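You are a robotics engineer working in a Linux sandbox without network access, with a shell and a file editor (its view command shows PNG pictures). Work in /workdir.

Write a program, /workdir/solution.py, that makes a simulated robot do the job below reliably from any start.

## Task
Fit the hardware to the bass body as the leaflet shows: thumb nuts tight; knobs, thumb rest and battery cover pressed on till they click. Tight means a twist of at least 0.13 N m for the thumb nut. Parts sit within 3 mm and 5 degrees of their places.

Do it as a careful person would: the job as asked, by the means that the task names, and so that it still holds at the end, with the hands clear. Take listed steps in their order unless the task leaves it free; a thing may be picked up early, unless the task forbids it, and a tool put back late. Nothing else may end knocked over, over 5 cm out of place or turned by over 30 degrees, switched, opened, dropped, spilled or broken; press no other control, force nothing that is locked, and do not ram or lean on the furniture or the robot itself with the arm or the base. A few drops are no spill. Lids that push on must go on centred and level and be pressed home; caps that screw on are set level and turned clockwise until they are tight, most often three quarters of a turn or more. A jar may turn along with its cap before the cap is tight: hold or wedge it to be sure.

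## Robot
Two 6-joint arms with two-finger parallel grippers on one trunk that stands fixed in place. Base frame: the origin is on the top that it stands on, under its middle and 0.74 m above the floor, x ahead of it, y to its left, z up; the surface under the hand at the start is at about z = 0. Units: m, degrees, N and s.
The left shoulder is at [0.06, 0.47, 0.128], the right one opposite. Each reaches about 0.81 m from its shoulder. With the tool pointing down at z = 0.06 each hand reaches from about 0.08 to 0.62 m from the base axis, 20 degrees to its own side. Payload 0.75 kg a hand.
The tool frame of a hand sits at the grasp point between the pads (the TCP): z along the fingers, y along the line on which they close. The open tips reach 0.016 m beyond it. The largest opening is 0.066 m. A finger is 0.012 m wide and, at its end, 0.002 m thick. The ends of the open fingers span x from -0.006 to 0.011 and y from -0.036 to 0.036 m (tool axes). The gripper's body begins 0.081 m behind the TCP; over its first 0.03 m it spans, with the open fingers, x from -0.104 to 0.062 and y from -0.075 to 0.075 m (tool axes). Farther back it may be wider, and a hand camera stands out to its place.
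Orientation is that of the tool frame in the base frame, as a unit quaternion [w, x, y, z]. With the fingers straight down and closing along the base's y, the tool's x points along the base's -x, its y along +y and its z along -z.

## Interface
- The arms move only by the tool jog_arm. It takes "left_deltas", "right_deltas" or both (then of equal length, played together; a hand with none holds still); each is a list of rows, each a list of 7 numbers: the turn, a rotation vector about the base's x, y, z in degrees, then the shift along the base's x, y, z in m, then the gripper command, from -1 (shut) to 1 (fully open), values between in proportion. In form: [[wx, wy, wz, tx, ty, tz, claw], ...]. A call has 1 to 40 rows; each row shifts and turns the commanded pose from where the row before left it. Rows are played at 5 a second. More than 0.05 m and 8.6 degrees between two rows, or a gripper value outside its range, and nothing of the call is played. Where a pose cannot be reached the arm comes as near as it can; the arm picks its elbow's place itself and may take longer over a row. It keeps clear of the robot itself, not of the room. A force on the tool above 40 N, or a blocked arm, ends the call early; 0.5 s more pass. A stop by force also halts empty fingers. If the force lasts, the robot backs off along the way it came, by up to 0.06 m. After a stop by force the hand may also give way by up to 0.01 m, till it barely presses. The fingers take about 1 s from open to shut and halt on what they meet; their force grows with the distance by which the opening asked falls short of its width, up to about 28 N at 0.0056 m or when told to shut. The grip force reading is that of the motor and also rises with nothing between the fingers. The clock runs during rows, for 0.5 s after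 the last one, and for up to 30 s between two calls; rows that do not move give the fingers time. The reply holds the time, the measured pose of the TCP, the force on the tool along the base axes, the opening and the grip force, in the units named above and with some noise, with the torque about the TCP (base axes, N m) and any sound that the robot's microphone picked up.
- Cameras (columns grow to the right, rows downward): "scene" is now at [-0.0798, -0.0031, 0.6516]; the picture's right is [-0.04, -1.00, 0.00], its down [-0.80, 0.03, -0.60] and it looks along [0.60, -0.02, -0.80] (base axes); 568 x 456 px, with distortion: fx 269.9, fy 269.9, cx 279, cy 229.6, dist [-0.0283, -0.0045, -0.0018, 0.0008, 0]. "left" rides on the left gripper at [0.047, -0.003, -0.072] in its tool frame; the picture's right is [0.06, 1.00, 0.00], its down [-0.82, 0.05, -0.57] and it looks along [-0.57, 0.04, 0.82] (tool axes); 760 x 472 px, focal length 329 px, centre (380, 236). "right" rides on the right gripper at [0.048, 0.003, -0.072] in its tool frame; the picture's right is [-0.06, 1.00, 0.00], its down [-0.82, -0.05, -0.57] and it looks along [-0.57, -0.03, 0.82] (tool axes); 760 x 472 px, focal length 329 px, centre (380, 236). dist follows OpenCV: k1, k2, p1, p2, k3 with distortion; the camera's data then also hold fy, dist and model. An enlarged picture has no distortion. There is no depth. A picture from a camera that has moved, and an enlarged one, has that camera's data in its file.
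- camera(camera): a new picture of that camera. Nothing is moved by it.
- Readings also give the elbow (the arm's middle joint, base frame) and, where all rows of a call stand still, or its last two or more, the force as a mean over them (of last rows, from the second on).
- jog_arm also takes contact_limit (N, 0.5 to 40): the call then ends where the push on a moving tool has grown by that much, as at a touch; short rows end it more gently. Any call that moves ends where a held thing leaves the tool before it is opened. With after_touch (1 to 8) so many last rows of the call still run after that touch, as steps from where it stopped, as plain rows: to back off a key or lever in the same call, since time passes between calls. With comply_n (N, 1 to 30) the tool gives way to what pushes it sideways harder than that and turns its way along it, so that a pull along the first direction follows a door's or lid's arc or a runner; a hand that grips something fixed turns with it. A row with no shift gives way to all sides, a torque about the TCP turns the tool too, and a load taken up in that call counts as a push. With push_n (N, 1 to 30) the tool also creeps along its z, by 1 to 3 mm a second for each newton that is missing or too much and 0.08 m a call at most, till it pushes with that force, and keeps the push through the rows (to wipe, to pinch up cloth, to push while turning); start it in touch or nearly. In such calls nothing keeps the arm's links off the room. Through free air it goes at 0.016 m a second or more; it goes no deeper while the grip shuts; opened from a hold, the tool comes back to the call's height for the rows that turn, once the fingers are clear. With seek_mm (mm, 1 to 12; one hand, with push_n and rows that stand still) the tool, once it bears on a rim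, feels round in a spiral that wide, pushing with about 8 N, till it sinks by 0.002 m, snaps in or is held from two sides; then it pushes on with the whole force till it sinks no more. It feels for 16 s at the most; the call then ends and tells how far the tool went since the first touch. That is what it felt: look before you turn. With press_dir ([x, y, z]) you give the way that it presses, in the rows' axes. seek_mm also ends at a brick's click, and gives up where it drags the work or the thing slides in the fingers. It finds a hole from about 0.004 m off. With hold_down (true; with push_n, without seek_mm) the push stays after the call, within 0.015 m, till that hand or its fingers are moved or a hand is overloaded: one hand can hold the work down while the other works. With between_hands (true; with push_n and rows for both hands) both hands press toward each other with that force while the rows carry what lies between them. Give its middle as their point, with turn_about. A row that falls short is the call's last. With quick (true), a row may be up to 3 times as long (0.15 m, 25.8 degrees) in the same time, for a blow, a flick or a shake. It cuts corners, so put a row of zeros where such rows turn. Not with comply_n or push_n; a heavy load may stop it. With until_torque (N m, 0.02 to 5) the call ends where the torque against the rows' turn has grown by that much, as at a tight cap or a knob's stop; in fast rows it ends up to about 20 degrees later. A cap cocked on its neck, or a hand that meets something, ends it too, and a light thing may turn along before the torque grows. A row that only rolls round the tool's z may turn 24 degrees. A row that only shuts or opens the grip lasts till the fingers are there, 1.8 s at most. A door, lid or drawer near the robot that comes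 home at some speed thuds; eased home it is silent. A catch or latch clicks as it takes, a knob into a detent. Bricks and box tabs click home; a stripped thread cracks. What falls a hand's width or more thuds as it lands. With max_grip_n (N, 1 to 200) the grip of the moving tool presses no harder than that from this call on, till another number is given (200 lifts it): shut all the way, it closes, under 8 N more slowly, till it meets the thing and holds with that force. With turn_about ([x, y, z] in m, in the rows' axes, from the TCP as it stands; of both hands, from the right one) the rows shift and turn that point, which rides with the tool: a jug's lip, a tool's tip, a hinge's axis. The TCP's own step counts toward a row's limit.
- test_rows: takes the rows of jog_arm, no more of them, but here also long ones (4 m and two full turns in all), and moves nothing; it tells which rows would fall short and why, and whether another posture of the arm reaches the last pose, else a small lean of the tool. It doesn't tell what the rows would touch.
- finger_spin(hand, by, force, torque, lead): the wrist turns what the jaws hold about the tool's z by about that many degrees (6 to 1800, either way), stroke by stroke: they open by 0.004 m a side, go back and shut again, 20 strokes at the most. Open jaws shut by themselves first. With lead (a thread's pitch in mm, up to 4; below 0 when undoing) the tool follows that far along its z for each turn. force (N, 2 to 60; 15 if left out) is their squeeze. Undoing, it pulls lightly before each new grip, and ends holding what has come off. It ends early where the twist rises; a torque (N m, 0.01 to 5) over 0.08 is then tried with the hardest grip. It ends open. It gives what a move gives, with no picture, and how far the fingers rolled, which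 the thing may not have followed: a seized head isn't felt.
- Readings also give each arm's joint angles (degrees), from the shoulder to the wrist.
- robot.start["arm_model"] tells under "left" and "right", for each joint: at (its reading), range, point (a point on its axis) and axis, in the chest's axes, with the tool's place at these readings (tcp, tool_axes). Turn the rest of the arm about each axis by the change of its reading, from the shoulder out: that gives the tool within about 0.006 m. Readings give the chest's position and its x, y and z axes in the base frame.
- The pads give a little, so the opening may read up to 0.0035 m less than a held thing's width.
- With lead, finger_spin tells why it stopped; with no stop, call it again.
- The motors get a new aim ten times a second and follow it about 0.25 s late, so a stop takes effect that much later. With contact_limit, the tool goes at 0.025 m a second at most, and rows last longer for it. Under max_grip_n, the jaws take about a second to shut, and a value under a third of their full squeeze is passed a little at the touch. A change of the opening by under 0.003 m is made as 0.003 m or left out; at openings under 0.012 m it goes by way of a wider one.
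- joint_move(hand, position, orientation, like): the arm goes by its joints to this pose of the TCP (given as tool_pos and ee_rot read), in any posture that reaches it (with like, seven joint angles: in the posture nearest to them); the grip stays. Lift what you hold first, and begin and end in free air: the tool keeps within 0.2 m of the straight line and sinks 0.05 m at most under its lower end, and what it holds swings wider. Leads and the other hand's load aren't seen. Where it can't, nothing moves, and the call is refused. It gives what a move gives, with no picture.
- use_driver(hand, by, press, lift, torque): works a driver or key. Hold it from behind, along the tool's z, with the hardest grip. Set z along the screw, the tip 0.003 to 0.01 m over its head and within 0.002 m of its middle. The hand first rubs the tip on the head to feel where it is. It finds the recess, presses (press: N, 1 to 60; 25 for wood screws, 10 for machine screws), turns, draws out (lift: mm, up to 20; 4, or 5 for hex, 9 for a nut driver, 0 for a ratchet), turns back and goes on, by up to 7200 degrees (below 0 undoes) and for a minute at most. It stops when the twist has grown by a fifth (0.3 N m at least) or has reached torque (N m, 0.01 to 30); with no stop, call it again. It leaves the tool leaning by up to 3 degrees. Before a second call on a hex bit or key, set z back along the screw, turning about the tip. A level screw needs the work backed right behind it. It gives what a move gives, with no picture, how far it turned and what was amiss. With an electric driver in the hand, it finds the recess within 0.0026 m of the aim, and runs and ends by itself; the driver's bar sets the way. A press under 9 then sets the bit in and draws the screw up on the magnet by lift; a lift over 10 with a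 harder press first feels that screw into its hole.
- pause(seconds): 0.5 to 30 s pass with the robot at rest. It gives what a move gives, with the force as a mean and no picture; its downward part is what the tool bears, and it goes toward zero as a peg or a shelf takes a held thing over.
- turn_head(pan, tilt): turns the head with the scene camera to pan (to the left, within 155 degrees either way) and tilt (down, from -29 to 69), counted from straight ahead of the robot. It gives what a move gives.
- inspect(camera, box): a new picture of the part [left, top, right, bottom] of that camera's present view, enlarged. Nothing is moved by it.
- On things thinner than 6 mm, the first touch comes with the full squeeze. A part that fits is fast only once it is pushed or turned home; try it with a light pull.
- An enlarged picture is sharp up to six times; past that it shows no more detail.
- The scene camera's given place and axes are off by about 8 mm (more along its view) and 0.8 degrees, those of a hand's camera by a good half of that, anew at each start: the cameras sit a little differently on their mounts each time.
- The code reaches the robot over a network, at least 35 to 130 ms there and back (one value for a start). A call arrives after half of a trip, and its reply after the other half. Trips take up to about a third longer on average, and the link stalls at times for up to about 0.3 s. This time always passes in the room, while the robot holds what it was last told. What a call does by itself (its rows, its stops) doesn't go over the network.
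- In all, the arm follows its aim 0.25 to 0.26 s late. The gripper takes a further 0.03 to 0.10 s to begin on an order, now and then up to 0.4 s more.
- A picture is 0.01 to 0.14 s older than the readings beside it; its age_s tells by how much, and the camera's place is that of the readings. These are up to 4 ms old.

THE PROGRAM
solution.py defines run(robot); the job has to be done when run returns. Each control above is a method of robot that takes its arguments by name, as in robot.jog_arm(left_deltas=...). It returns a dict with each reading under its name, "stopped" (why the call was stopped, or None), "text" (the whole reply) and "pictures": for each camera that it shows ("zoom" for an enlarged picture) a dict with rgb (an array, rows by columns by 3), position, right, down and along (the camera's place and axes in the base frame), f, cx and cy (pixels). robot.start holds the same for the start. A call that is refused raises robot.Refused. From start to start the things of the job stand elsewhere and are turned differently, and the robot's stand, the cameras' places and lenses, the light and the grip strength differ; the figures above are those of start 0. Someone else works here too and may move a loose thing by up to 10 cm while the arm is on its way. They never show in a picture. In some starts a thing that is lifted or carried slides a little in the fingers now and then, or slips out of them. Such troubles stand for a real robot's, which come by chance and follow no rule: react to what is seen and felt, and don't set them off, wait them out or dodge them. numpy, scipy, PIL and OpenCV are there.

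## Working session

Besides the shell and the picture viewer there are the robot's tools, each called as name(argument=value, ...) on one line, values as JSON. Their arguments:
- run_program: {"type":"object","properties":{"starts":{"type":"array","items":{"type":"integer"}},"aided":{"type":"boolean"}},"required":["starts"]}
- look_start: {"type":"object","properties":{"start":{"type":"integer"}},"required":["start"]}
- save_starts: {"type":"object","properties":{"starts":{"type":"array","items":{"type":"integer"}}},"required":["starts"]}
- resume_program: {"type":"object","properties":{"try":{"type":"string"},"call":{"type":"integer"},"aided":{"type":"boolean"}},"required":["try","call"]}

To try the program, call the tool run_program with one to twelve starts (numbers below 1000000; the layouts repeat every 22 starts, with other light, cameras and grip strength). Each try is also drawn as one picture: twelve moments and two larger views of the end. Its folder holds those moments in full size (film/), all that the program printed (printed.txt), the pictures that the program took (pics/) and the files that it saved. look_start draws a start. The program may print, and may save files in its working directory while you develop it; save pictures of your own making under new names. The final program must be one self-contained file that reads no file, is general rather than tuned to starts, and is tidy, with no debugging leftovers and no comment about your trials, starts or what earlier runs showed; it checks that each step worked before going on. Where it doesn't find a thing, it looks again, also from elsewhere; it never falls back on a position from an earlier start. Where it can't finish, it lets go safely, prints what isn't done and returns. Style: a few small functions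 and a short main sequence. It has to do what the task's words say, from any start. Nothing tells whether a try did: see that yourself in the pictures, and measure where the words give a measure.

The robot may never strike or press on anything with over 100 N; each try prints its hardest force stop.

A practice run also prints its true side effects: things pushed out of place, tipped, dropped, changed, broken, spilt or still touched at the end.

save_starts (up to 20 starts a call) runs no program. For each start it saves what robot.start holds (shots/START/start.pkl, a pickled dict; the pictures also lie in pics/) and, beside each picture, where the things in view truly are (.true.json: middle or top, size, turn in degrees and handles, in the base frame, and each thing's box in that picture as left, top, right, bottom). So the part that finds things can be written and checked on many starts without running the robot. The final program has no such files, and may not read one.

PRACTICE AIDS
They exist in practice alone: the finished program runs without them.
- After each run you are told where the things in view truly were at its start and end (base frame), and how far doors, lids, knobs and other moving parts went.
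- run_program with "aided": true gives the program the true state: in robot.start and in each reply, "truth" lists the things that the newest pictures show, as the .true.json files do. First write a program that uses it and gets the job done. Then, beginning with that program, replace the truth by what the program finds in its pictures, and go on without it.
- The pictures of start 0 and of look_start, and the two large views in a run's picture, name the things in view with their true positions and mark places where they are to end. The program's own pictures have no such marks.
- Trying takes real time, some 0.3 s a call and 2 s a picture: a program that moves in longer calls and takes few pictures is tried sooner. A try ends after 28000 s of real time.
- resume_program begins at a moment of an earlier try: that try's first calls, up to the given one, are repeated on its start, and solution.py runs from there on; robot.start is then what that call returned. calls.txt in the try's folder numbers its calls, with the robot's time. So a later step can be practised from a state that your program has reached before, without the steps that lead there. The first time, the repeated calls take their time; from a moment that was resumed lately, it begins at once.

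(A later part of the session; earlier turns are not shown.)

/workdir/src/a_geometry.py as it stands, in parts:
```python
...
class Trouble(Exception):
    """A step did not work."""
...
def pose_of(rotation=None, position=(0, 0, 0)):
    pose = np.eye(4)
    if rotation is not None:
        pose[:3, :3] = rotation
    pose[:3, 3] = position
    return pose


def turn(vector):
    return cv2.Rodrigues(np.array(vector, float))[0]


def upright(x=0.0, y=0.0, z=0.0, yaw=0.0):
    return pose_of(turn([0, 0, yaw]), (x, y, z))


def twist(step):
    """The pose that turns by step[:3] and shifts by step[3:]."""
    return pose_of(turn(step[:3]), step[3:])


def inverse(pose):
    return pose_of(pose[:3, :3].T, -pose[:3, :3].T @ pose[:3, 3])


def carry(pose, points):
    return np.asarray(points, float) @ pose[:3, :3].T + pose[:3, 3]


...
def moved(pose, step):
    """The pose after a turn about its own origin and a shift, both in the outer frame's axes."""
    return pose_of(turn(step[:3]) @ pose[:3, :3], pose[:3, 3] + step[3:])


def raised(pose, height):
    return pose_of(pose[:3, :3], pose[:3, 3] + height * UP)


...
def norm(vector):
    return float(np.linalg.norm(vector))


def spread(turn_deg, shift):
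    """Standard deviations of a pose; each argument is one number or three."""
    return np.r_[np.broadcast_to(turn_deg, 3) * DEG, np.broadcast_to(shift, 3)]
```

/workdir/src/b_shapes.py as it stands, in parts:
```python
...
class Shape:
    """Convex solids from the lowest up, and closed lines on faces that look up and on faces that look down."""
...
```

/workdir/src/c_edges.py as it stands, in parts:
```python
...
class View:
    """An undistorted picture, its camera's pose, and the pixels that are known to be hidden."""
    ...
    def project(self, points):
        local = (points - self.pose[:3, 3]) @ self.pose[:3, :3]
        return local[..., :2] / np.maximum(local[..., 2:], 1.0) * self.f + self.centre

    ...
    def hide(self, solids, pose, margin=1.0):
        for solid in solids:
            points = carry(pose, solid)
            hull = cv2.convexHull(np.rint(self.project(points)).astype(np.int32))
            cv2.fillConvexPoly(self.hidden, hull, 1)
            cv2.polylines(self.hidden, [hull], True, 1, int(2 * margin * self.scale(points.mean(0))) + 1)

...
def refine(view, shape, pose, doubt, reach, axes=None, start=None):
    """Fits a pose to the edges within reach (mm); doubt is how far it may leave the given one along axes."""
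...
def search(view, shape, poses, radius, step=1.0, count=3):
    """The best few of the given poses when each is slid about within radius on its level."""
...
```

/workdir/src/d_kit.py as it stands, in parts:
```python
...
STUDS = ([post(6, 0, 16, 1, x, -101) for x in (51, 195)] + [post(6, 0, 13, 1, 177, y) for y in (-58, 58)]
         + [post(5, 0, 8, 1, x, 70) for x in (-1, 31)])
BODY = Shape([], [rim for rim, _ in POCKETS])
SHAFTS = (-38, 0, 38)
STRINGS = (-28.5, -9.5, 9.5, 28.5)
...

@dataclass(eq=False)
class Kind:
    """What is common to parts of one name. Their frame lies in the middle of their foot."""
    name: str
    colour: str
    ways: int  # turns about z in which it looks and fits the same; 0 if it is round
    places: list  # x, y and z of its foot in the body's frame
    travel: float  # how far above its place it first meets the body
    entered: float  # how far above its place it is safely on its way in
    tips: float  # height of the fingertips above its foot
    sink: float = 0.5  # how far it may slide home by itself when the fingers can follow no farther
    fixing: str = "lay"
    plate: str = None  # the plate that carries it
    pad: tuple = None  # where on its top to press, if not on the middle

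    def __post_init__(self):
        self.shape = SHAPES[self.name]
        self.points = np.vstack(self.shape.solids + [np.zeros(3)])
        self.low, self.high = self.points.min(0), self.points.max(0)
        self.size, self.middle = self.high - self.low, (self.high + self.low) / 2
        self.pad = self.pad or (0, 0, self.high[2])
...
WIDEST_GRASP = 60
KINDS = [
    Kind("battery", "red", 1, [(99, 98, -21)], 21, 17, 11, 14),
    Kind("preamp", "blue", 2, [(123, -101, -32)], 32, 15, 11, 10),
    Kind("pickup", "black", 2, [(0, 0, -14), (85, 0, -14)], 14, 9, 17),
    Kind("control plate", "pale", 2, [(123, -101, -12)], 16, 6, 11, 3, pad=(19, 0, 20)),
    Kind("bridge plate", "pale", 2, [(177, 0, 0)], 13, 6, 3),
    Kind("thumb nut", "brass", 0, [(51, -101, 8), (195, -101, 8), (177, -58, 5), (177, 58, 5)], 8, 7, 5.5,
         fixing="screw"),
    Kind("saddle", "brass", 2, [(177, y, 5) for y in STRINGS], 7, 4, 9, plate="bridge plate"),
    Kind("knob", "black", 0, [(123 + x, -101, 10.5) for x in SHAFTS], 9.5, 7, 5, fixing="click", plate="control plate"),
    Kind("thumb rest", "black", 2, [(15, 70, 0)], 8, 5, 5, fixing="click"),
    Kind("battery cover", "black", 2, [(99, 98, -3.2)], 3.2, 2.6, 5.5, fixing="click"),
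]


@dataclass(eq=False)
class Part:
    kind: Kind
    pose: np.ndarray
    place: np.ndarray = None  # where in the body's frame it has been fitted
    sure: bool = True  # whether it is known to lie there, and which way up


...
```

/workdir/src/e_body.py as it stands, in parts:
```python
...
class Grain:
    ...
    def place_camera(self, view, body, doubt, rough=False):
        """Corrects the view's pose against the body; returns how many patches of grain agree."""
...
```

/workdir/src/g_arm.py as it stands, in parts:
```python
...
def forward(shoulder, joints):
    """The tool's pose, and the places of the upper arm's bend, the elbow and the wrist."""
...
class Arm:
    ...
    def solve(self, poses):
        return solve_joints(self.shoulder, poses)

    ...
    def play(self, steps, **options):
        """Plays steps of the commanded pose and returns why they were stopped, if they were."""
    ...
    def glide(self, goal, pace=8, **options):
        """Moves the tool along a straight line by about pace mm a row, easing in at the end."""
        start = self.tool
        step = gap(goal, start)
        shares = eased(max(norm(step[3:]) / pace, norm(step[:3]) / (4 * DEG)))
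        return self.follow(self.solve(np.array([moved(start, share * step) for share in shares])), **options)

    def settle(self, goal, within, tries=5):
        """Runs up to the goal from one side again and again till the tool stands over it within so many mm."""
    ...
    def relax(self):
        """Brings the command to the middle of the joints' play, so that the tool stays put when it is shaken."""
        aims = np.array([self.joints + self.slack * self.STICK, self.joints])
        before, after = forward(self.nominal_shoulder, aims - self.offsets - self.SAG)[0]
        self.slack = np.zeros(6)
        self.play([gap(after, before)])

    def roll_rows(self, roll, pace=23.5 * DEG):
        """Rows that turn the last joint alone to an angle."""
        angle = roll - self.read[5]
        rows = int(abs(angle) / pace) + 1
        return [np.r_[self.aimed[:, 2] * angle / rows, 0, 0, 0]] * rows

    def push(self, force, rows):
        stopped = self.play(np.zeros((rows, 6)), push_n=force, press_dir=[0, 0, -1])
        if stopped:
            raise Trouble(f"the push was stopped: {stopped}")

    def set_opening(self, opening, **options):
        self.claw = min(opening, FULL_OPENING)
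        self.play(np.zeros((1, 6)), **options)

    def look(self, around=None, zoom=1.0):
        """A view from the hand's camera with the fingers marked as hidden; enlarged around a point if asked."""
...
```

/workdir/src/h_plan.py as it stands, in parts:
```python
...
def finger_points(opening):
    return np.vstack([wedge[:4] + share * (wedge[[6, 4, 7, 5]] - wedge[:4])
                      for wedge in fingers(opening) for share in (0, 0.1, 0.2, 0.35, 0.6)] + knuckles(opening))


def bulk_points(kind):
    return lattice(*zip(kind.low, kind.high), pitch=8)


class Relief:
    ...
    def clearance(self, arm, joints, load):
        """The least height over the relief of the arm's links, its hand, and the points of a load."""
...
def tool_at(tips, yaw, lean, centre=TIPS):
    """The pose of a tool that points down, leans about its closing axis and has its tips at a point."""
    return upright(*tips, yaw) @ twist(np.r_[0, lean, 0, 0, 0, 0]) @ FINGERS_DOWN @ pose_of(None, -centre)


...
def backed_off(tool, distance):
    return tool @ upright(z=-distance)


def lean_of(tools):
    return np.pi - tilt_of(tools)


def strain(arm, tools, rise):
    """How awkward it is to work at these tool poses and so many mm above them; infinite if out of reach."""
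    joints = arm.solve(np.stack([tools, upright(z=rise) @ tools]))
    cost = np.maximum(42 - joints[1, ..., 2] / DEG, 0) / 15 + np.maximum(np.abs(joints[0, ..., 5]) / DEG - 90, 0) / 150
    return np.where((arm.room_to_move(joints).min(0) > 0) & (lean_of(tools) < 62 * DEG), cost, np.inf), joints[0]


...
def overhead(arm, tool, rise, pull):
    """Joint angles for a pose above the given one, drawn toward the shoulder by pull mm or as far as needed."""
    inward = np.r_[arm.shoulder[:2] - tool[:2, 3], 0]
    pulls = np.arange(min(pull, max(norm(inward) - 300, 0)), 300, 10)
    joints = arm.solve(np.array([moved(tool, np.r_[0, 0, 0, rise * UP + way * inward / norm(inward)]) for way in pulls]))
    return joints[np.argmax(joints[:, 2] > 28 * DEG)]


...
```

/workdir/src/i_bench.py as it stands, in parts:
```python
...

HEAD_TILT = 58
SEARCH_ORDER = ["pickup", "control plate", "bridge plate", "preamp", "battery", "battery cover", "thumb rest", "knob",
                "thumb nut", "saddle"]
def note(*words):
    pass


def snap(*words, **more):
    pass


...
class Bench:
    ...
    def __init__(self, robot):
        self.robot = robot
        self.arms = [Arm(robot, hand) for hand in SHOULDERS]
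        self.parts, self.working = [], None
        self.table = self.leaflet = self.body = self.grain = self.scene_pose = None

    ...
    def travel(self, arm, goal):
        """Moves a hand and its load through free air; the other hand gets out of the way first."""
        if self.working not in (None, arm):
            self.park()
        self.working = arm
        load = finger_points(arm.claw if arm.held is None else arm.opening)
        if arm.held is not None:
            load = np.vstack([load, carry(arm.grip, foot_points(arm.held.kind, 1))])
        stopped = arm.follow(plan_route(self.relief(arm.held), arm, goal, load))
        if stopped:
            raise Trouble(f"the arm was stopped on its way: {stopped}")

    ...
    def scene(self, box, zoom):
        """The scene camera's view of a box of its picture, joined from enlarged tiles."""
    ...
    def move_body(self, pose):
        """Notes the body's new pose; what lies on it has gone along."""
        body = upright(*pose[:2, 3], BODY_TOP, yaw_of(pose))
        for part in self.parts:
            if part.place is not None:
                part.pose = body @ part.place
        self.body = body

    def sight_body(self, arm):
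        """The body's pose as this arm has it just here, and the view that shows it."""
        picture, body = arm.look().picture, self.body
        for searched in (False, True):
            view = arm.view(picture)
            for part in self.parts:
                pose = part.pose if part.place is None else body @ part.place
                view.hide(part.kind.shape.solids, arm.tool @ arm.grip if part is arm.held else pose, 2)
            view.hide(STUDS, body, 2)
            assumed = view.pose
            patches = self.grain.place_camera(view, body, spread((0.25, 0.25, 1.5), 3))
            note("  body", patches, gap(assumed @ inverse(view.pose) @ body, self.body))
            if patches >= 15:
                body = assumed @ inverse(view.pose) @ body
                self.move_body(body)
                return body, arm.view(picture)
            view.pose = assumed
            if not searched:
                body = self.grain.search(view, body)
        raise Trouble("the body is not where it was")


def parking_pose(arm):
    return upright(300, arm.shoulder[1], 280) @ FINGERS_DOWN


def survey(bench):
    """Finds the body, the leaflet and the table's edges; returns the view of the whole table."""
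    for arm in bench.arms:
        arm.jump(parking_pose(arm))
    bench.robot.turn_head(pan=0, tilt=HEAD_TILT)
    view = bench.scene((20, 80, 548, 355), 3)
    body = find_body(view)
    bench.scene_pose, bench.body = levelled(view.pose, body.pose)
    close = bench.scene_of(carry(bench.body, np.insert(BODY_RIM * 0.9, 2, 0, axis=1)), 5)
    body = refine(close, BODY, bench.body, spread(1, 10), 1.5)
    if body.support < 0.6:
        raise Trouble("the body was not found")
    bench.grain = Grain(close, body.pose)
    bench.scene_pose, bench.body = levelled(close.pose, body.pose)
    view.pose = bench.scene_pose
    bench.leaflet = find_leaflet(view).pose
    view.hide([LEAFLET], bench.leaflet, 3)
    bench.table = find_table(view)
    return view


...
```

```bash
cd /workdir; python3 - <<'E'
import re
s=open('src/d_kit.py').read()
s=s.replace('''    sink: float = 0.5  # how far it may slide home by itself when the fingers can follow no farther
    fixing''','''    sink: float = 0.5  # how far it may slide home by itself when the fingers can follow no farther
    sunk: float = 0.0  # how deep its foot lies in a pocket
    fixing''')
a=s.index("KINDS = ["); b=s.index("@dataclass(eq=False)\nclass Part")
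s=s[:a]+'''KINDS = [
    Kind("battery", "red", 1, [(99, 98, -21)], 21, 17, 11, sink=14, sunk=21),
    Kind("preamp", "blue", 2, [(123, -101, -32)], 32, 15, 11, sink=10, sunk=32),
    Kind("pickup", "black", 2, [(0, 0, -14), (85, 0, -14)], 14, 9, 17, sunk=14),
    Kind("control plate", "pale", 2, [(123, -101, -12)], 16, 6, 11, sink=3, pad=(19, 0, 20)),
    Kind("bridge plate", "pale", 2, [(177, 0, 0)], 13, 6, 3),
    Kind("thumb nut", "brass", 0, [(51, -101, 8), (195, -101, 8), (177, -58, 5), (177, 58, 5)], 8, 7, 5.5,
         fixing="screw"),
    Kind("saddle", "brass", 2, [(177, y, 5) for y in STRINGS], 7, 4, 9, sunk=7, plate="bridge plate"),
    Kind("knob", "black", 0, [(123 + x, -101, 10.5) for x in SHAFTS], 9.5, 7, 5, fixing="click", plate="control plate"),
    Kind("thumb rest", "black", 2, [(15, 70, 0)], 8, 5, 5, fixing="click"),
    Kind("battery cover", "black", 2, [(99, 98, -3.2)], 3.2, 2.6, 5.5, sunk=3.2, fixing="click"),
]


'''+s[b:]
s=s.replace("    sure: bool = True  # whether it is known to lie there, and which way up\n","")
open('src/d_kit.py','w').write(s)

s=open('src/i_bench.py').read()
s=s.replace("foot_points(arm.held.kind, 1)","bulk_points(arm.held.kind)")
s=s.replace('''        self.parts, self.working = [], None
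''','''        self.parts, self.working, self.last_seen = [], None, None
''')
a=s.index("    def sight_body"); b=s.index("def parking_pose")
s=s[:a]+'''    def hide_parts(self, view, body, but=None):
        """Marks the known parts as hidden; with but, only those that may stand in front of that one."""
        poses = {part: part.pose if part.place is None else body @ part.place for part in self.parts}
        poses.update({arm.held: arm.tool @ arm.grip for arm in self.arms if arm.held})
        tops = {part: carry(pose, part.kind.points)[:, 2].max() for part, pose in poses.items()}
        for part, pose in poses.items():
            if part is not but and tops[part] > tops.get(but, 0) - 2:
                view.hide(part.kind.shape.solids, pose, 1.5)

    def sight_body(self, arm):
        """The body's pose as this arm has it just here, and the picture that shows it."""
        picture, body = arm.look().picture, self.body
        for searched in (False, True):
            view = arm.view(picture)
            self.hide_parts(view, body)
            view.hide(STUDS, body, 2)
            assumed = view.pose
            patches = self.grain.place_camera(view, body, spread((0.25, 0.25, 1.5), 3))
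            note("  body", patches, gap(assumed @ inverse(view.pose) @ body, self.body))
            if patches >= 15:
                body = assumed @ inverse(view.pose) @ body
                self.move_body(body)
                return body, picture
            view.pose = assumed
            if not searched:
                body = self.grain.search(view, body)
        snap("nobody", view, [(BODY, self.body)])
        self.body_in_doubt = True
        raise Trouble("the body is not where it was")

    def lose(self, part, point):
        self.parts.remove(part)
        self.last_seen = point


'''+s[b:]
s=s.replace("self.parts, self.working, self.last_seen = [], None, None","self.parts, self.working, self.last_seen, self.body_in_doubt = [], None, None, False")
s=s.replace("view = bench.scene((20, 80, 548, 355), 3)","view = bench.scene(WHOLE_TABLE, 3)").replace("HEAD_TILT = 58\n","HEAD_TILT, WHOLE_TABLE = 58, (20, 80, 548, 355)\n")
open('src/i_bench.py','w').write(s)
E
cat > src/j_handle.py <<'E'


# ---------------------------------------------------------------- handling parts

def within_reach(arm, tool):
    return forward(arm.shoulder, overhead(arm, tool, 0, 0))[0]


def close_view(arm, kind, pose, picture=None, most=3.5):
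    """A view from the hand's camera, enlarged so that the part fills about half of it."""
    plain = View(arm.robot.start["pictures"][arm.hand], arm.tool @ arm.eye)
    pixels = plain.project(carry(pose, kind.points))
    zoom = min((0.55 * np.array(plain.rgb.shape[1::-1]) / np.ptp(pixels, axis=0)).min(), most)
    if zoom > 1.3:
        return arm.look(carry(pose, kind.middle), zoom)
    return arm.look() if picture is None else arm.view(picture)


def above(shape, height):
    """What a shape shows of itself when it is sunk up to a height."""
    solids = [np.c_[solid[:, :2], np.maximum(solid[:, 2], min(height, solid[:, 2].max() - 0.5))] for solid in shape.solids]
    return Shape(solids, shape.marks, shape.under)


def sight_loose(bench, arm, part, pose):
    """Looks for a loose part near a pose, from close by, and notes where it lies."""
    kind = part.kind
    view = close_view(arm, kind, pose, most=2)
    bench.hide_parts(view, bench.body, but=part)
    yaws = np.arange(-9, 9.1, 150 / kind.size.max()) * DEG if kind.ways or abs(pose[2, 2]) < 0.9 else [0]
    poses = [moved(pose, np.r_[0, 0, yaw, 0, 0, z]) for yaw in yaws for z in (0, -5, 5)]
    starts = search(view, kind.shape, poses, 12 + kind.size.max() / 4, 1 if kind.size.max() < WIDEST_GRASP else 1.5, 6)
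    fit = max((refine(view, kind.shape, start, spread((0.6, 0.6, 3), 4), 2) for start in starts),
              key=lambda fit: fit.support + fit.strength)
    snap("part", view, [(kind.shape, fit.pose)])
    note("  sight", kind.name, fit.support, fit.strength, fit.seen, gap(fit.pose, pose))
    if fit.support < 0.55 or fit.seen < 0.4:
        bench.lose(part, pose[:3, 3])
        raise Trouble(f"the {kind.name} is not where it was")
    part.pose = moved(pose, gap(fit.pose, pose) * [0, 0, 1, 1, 1, 1])


def sight_held(arm, picture=None, sunk=0.0):
    """Measures how the held part lies in the fingers, where it may have slid."""
    kind, pose, axes = arm.held.kind, arm.tool @ arm.grip, arm.tool[:3, :3]
    shape, view = above(kind.shape, sunk), close_view(arm, kind, pose, picture)
    fit = refine(view, shape, pose, spread(1, (1.5, 0.5, 1)), 1.5, axes)
    pivot = arm.tool @ pose_of(None, TIPS)
    slides = [pivot @ twist(np.r_[0, tilt * DEG, 0, x, 0, z]) @ inverse(pivot) @ pose
              for tilt in (0, -6, 6) for x in (0, -3, 3) for z in (0, -3, 3, 6)]
    slid = max((refine(view, shape, pose, spread((1.5, 6, 1.5), (4, 0.5, 4)), 1.5, axes, start) for start in slides),
               key=lambda fit: fit.support)
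    note("  held", fit.support, slid.support, fit.seen, gap(inverse(arm.tool) @ fit.pose, arm.grip), gap(inverse(arm.tool) @ slid.pose, arm.grip))
    fit = slid if slid.support > fit.support + 0.05 else fit
    snap("held", view, [(shape, fit.pose)])
    if fit.support < 0.4:
        raise Trouble(f"the {kind.name} does not lie in the fingers as it should")
    arm.grip = inverse(arm.tool) @ fit.pose


def take(bench, part, leg):
    """Looks at the part from close by, grips it and lifts it a little."""
    arm, grasp, kind = leg.arm, leg.grasp, part.kind
    tool = leg.start @ grasp.tool
    over_top = (carry(leg.start, kind.points)[:, 2].max() - carry(tool, TIPS)[2]) / np.cos(lean_of(tool))
    bench.travel(arm, within_reach(arm, backed_off(tool, over_top + 25)), FULL_OPENING)
    sight_loose(bench, arm, part, leg.start)
    tool = part.pose @ grasp.tool
    if norm(gap(part.pose, leg.start)[3:]) > 10:
        raise Trouble(f"the {kind.name} has been moved")
    arm.claw = grasp.opening
    note("  settle", arm.settle(backed_off(tool, min(over_top, 12) + 4), 1.0))
    for _ in range(2):
        arm.glide(tool, 4)
        note("  down", gap(tool, arm.tool))
        if gap(tool, arm.tool)[5] > -1.5:
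            break
    arm.set_opening(0, max_grip_n=200)
    note("  grip", arm.opening, grasp.width, arm.reply[arm.hand + "_gripper_force"], gap(tool, arm.tool))
    if not -5 < arm.opening - grasp.width < 2:
        bench.lose(part, part.pose[:3, 3])
        arm.set_opening(grasp.opening)
        raise Trouble(f"the fingers missed the {kind.name}")
    arm.held, arm.grip = part, inverse(arm.tool) @ part.pose
    arm.grip[1, 3] += carry(inverse(grasp.tool), kind.middle)[1] - carry(arm.grip, kind.middle)[1]
    arm.glide(raised(arm.tool, 12), 3)


def let_go(arm, opening):
    arm.set_opening(opening)
    arm.held = None
    arm.glide(within_reach(arm, backed_off(arm.tool, 25)))


def set_down(bench, arm, goal, opening):
    """Sets the held part down in a pose on a free spot."""
    part = arm.held
    bench.travel(arm, within_reach(arm, raised(goal, 20) @ inverse(arm.grip)))
    sight_held(arm)
    arm.settle(raised(goal, 5) @ inverse(arm.grip), 1.5)
    arm.push(3, 6)
    note("  laid", gap(arm.tool @ arm.grip, goal))
    part.pose = moved(goal, gap(arm.tool @ arm.grip, goal) * [0, 0, 1, 1, 1, 0])
    let_go(arm, opening)
E
cat > src/k_fitting.py <<'E'


# ---------------------------------------------------------------- fitting parts

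NUDGES = [(0, 0), (0, 0), (0.6, 0), (-0.6, 0), (0, 0.6), (0, -0.6), (1.1, 0), (-1.1, 0)]
NUT_PITCH, NUT_DROP, NUT_STROKE, NUT_OPENING = 1.0, 6.2, 160 * DEG, 29.0
SNUG_TORQUE, TIGHT_TORQUE = 0.1, 0.18


def plate_under(bench, kind):
    return next((part for part in bench.parts if part.kind.name == kind.plate), None)


def seat_of(bench, kind, place):
    """The part's place in the body's frame, allowing for the way in which its plate lies."""
    plate = plate_under(bench, kind)
    return place if plate is None else plate.place @ inverse(plate.kind.places[0]) @ place


def sight_seat(bench, arm, kind, place):
    """The pose of a place as this arm has it just here, and the picture that shows it."""
    body, picture = bench.sight_body(arm)
    plate = plate_under(bench, kind)
    if plate is not None:
        view = arm.view(picture)
        bench.hide_parts(view, body, but=plate)
        fit = refine(view, plate.kind.shape, body @ plate.place, spread((0.05, 0.05, 0.2), (0.5, 0.5, 0.1)), 1)
        snap("plate", view, [(plate.kind.shape, fit.pose)])
        note("  plate", fit.support, fit.length, gap(inverse(body) @ fit.pose, plate.place), gap(plate.place, plate.kind.places[0]))
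        if fit.support > 0.5:
            plate.place = moved(plate.place, gap(inverse(body) @ fit.pose, plate.place) * [0, 0, 1, 1, 1, 0])
    return body @ seat_of(bench, kind, place), picture


def standing_proud(kind, pose):
    """The height of the highest corner of a part's foot, its pose being given in the frame of its place."""
    return carry(pose, kind.points[kind.points[:, 2] < kind.shape.solids[0][:, 2].min() + 0.1] * [1, 1, 0])[:, 2].max()


def insert(bench, arm, place):
    """Lowers the held part into its place, trying a little to each side where it lands on the rim."""
    kind = arm.held.kind
    bench.travel(arm, within_reach(arm, raised(bench.body @ place, kind.travel + 22) @ inverse(arm.grip)))
    seat, picture = sight_seat(bench, arm, kind, place)
    sight_held(arm, picture)
    for nudge in NUDGES:
        arm.settle(raised(seat, kind.travel + 3) @ inverse(arm.grip), 1.2)
        seat, _ = sight_seat(bench, arm, kind, place)
        aim = moved(raised(seat, kind.travel + 2.5), np.r_[0, 0, 0, arm.tool[:2, :2] @ nudge, 0])
        miss = gap(aim @ inverse(arm.grip), arm.tool)
        if norm(miss[3:5]) > 0.4 or abs(miss[5]) > 2.5:
            miss = arm.settle(aim @ inverse(arm.grip), 0.4, 8)
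        note("  aimed", nudge, miss)
        arm.push(3, 5)
        height = gap(arm.tool @ arm.grip, seat)[5]
        note("  pushed", gap(arm.tool @ arm.grip, seat), arm.reply[arm.hand + "_contact_force"])
        if height < kind.travel - 2.5 and kind.fixing == "lay":
            arm.push(6, 2 + int(height / 2))
        seat, picture = sight_seat(bench, arm, kind, place)
        sight_held(arm, picture, kind.sunk - gap(arm.tool @ arm.grip, seat)[5])
        height = standing_proud(kind, inverse(seat) @ arm.tool @ arm.grip)
        note("  IN" if height < kind.entered else "  OUT", height, gap(arm.tool @ arm.grip, seat))
        if height < kind.entered:
            return seat
        arm.glide(raised(arm.tool, kind.travel + 6 - gap(arm.tool @ arm.grip, seat)[5]), 4)
        sight_held(arm)
    raise Trouble(f"the {kind.name} does not go in")


def sight_fitted(bench, arm, part, place):
    """Checks that a part lies at its place; returns how far it stands proud."""
    kind = part.kind
    body, picture = bench.sight_body(arm)
    seat = body @ seat_of(bench, kind, place)
    view = close_view(arm, kind, seat, picture)
    bench.hide_parts(view, body, but=part)
    fit = max((refine(view, above(kind.shape, kind.sunk - height), raised(seat, height), spread((2, 2, 1), (0.6, 0.6, 2)), 1.5)
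               for height in np.arange(0, kind.travel + 2, 2)), key=lambda fit: fit.support + fit.strength)
    snap("fitted", view, [(above(kind.shape, kind.sunk), fit.pose)])
    note("  fitted", kind.name, fit.support, fit.seen, gap(fit.pose, seat))
    if fit.support < 0.5 or norm(gap(fit.pose, seat)[3:5]) > 2.5:
        raise Trouble(f"the {kind.name} is not at its place")
    part.place = moved(seat_of(bench, kind, place), gap(inverse(body) @ fit.pose, inverse(body) @ seat) * [0, 0, 1, 1, 1, 0])
    return gap(fit.pose, seat)[5]


def best_pressing(bench, part, point):
    """The arm and the tool pose with which shut fingertips best press on a point."""
    tools = np.array([tool_at(point + 3 * UP, yaw * DEG, lean * DEG)
                      for yaw in range(0, 360, 15) for lean in (0, 6, -6, 12, -12, 20, -20, 30, -30, 40, -40)])
    relief, rated = bench.relief(part), []
    for arm in bench.arms:
        costs, joints = strain(arm, tools, 15)
        costs += lean_of(tools) / DEG / 10 + 0.7 * (arm is not bench.working) + np.abs(joints[:, 5] - arm.joints[5]) / 10
        costs[relief.clearance(arm, joints, finger_points(6)) < 0.7] = np.inf
        rated.append((costs.min(), arm, raised(tools[costs.argmin()], -3)))
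    cost, arm, tool = min(rated, key=lambda entry: entry[0])
    if not np.isfinite(cost):
        raise Trouble(f"no hand can press on the {part.kind.name}")
    return arm, tool


def press(bench, part, place, force):
    """Presses a part down with shut fingertips; returns whether it clicked and how far it then stood proud."""
    kind = part.kind
    arm, tool = best_pressing(bench, part, carry(bench.body @ part.place, kind.pad))
    in_place = inverse(bench.body @ seat_of(bench, kind, place)) @ tool
    bench.travel(arm, within_reach(arm, raised(tool, max(kind.travel, 15) + 10)), FULL_OPENING)
    seat, _ = sight_seat(bench, arm, kind, place)
    arm.claw, clicks = 0, arm.clicks
    note("  over", arm.settle(raised(seat @ in_place, kind.travel + 3), 1.0))
    arm.push(4, 4 + int(kind.travel / 2))
    note("  touch", gap(arm.tool, seat @ in_place))
    arm.push(force, 8)
    note("  pressed", arm.clicks - clicks, gap(arm.tool, seat @ in_place), arm.reply[arm.hand + "_contact_force"])
    seat, _ = sight_seat(bench, arm, kind, place)
    height = gap(arm.tool, seat @ in_place)[5]
    note("  tips", gap(arm.tool, seat @ in_place))
    arm.glide(within_reach(arm, raised(arm.tool, 12 + max(kind.sunk - kind.high[2], 0))), 5)
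    arm.claw = FULL_OPENING
    arm.glide(within_reach(arm, raised(arm.tool, 15)))
    return arm.clicks > clicks, height


def free_roll(bench, arm, part):
    """The range through which the last joint can turn from where it is, with the hand clear of everything."""
    rolls = np.linspace(-NUT_STROKE, NUT_STROKE, 33)
    joints = np.c_[np.tile(arm.joints[:5], (len(rolls), 1)), rolls + arm.offsets[5]]
    blocked = rolls[bench.relief(part).above(forward(arm.shoulder, joints)[0], HAND_POINTS) < 6]
    return (max(blocked[blocked < arm.read[5]] + 10 * DEG, default=-NUT_STROKE),
            min(blocked[blocked > arm.read[5]] - 10 * DEG, default=NUT_STROKE))


def nut_grip(seat, foot):
    """Where the tool belongs to turn a nut whose foot is so high above its seat."""
    return carry(seat, (0, 0, max(foot + 5.5, 9) + TIPS[2]))


def grips_nut(arm):
    return 17 < arm.opening < 22.5


def run_down(bench, arm, part, place, foot):
    """Turns the nut in the fingers down its stud, stroke by stroke, till it bears."""
    first, last = free_roll(bench, arm, part)
    note("  roll", first / DEG, last / DEG)
    arm.relax()
    while True:
        roll = arm.read[5]
        stopped = arm.play(arm.roll_rows(last), until_torque=SNUG_TORQUE, max_grip_n=18)
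        foot -= (arm.read[5] - roll) / (2 * np.pi) * NUT_PITCH
        note("  stroke", foot, arm.opening, arm.reply[arm.hand + "_ft_torque"], arm.read[5] / DEG)
        if stopped or foot < -1:
            arm.aimed = turn(arm.aimed[:, 2] * (arm.read[5] - last)) @ arm.aimed
            return
        seat, _ = sight_seat(bench, arm, part.kind, place)
        arm.claw, arm.held = NUT_OPENING, None
        arm.play([np.zeros(6)] * 3 + arm.roll_rows(first))
        correction = np.r_[0.5 * np.cross(arm.tool[:3, 2], -seat[:3, 2]), 0.7 * (nut_grip(seat, foot) - arm.tool[:3, 3])]
        note("  regrip", correction)
        arm.claw = 0
        arm.play([correction] + [np.zeros(6)] * 4)
        if not grips_nut(arm):
            return


def grip_nut(bench, arm, part, place, foot):
    """Comes down on a nut that stands on its stud and grips it, the last joint turned well back."""
    tools = np.array([upright(*nut_grip(bench.body @ place, foot), yaw * DEG) @ FINGERS_DOWN for yaw in range(0, 360, 10)])
    joints = arm.solve(tools)
    costs = np.abs(joints[:, 5] - np.clip(arm.joints[5], -120 * DEG, 60 * DEG))
    relief = bench.relief(part)
    costs += [10 * (relief.above(tool @ np.array([upright(yaw=roll) for roll in (0, 0.5, 1)]), HAND_POINTS).min() < 6)
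              for tool in tools]
    tool = tools[costs.argmin()]
    bench.travel(arm, within_reach(arm, raised(tool, 25)), NUT_OPENING + 6)
    seat, _ = sight_seat(bench, arm, part.kind, place)
    tool[:3, 3] = nut_grip(seat, foot)
    note("  settle", arm.settle(raised(tool, 9), 0.8))
    for _ in range(2):
        arm.glide(tool, 4)
        note("  down", gap(tool, arm.tool))
        if gap(tool, arm.tool)[5] > -1.2:
            break
    arm.set_opening(0, max_grip_n=200)
    note("  grip", arm.opening, gap(tool, arm.tool))
    if not grips_nut(arm):
        raise Trouble("the fingers missed the thumb nut")


def tighten(arm):
    """Turns the gripped nut slowly; returns whether it took the full twist."""
    arm.relax()
    goal = arm.read[5] + 60 * DEG
    stopped = arm.play(arm.roll_rows(goal, 2 * DEG), until_torque=TIGHT_TORQUE)
    if stopped:
        arm.aimed = turn(arm.aimed[:, 2] * (arm.read[5] - goal)) @ arm.aimed
    note("  tighten", stopped, 60 - (goal - arm.read[5]) / DEG, arm.opening, arm.reply[arm.hand + "_ft_torque"])
    return bool(stopped) and "torque" in stopped and grips_nut(arm)


def screw_on(bench, arm, part, place):
    """Screws a nut that stands on its stud down and tight."""
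    for _ in range(5):
        foot = sight_fitted(bench, arm, part, place)
        grip_nut(bench, arm, part, place, foot)
        tight = tighten(arm) if foot < 1.5 else False
        if not tight:
            run_down(bench, arm, part, place, foot + 1)
        let_go(arm, NUT_OPENING + 6)
        if tight:
            return
    raise Trouble("the thumb nut does not get tight")


def press_home(bench, arm, part, place):
    """Presses a part that lies at its place till it clicks, or is seen or felt to be home."""
    kind = part.kind
    height = sight_fitted(bench, arm, part, place)
    if kind.fixing == "lay" and kind.sink < 5 and height < 1.5:
        return
    for force in (20, 30, 30) if kind.fixing == "click" else (6, 12):
        clicked, height = press(bench, part, place, force)
        sight_fitted(bench, bench.working, part, place)
        if clicked or (kind.fixing == "lay" and height < 2):
            return
    if height > 1:
        raise Trouble(f"the {kind.name} does not go home")


def fit_part(bench, part, leg, place):
    """Brings the held part to its place and fixes it there."""
    arm, kind = leg.arm, part.kind
    place = min(place @ kind.turns, key=lambda turned: norm(gap(bench.body @ turned, leg.goal)[:3]))
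    insert(bench, arm, place)
    if kind.fixing == "screw":
        run_down(bench, arm, part, place, NUT_DROP)
    part.place, part.pose = place, bench.body @ place
    let_go(arm, leg.grasp.width + 8)
    (screw_on if kind.fixing == "screw" else press_home)(bench, arm, part, place)
E
grep -n "def travel" -A 14 src/i_bench.py
```

```text
34:    def travel(self, arm, goal):
35-        """Moves a hand and its load through free air; the other hand gets out of the way first."""
36-        if self.working not in (None, arm):
37-            self.park()
38-        self.working = arm
39-        load = finger_points(arm.claw if arm.held is None else arm.opening)
40-        if arm.held is not None:
41-            load = np.vstack([load, carry(arm.grip, bulk_points(arm.held.kind))])
42-        stopped = arm.follow(plan_route(self.relief(arm.held), arm, goal, load))
43-        if stopped:
44-            raise Trouble(f"the arm was stopped on its way: {stopped}")
45-
46-    def park(self):
47-        if self.working is not None:
48-            self.travel(self.working, parking_pose(self.working))
```

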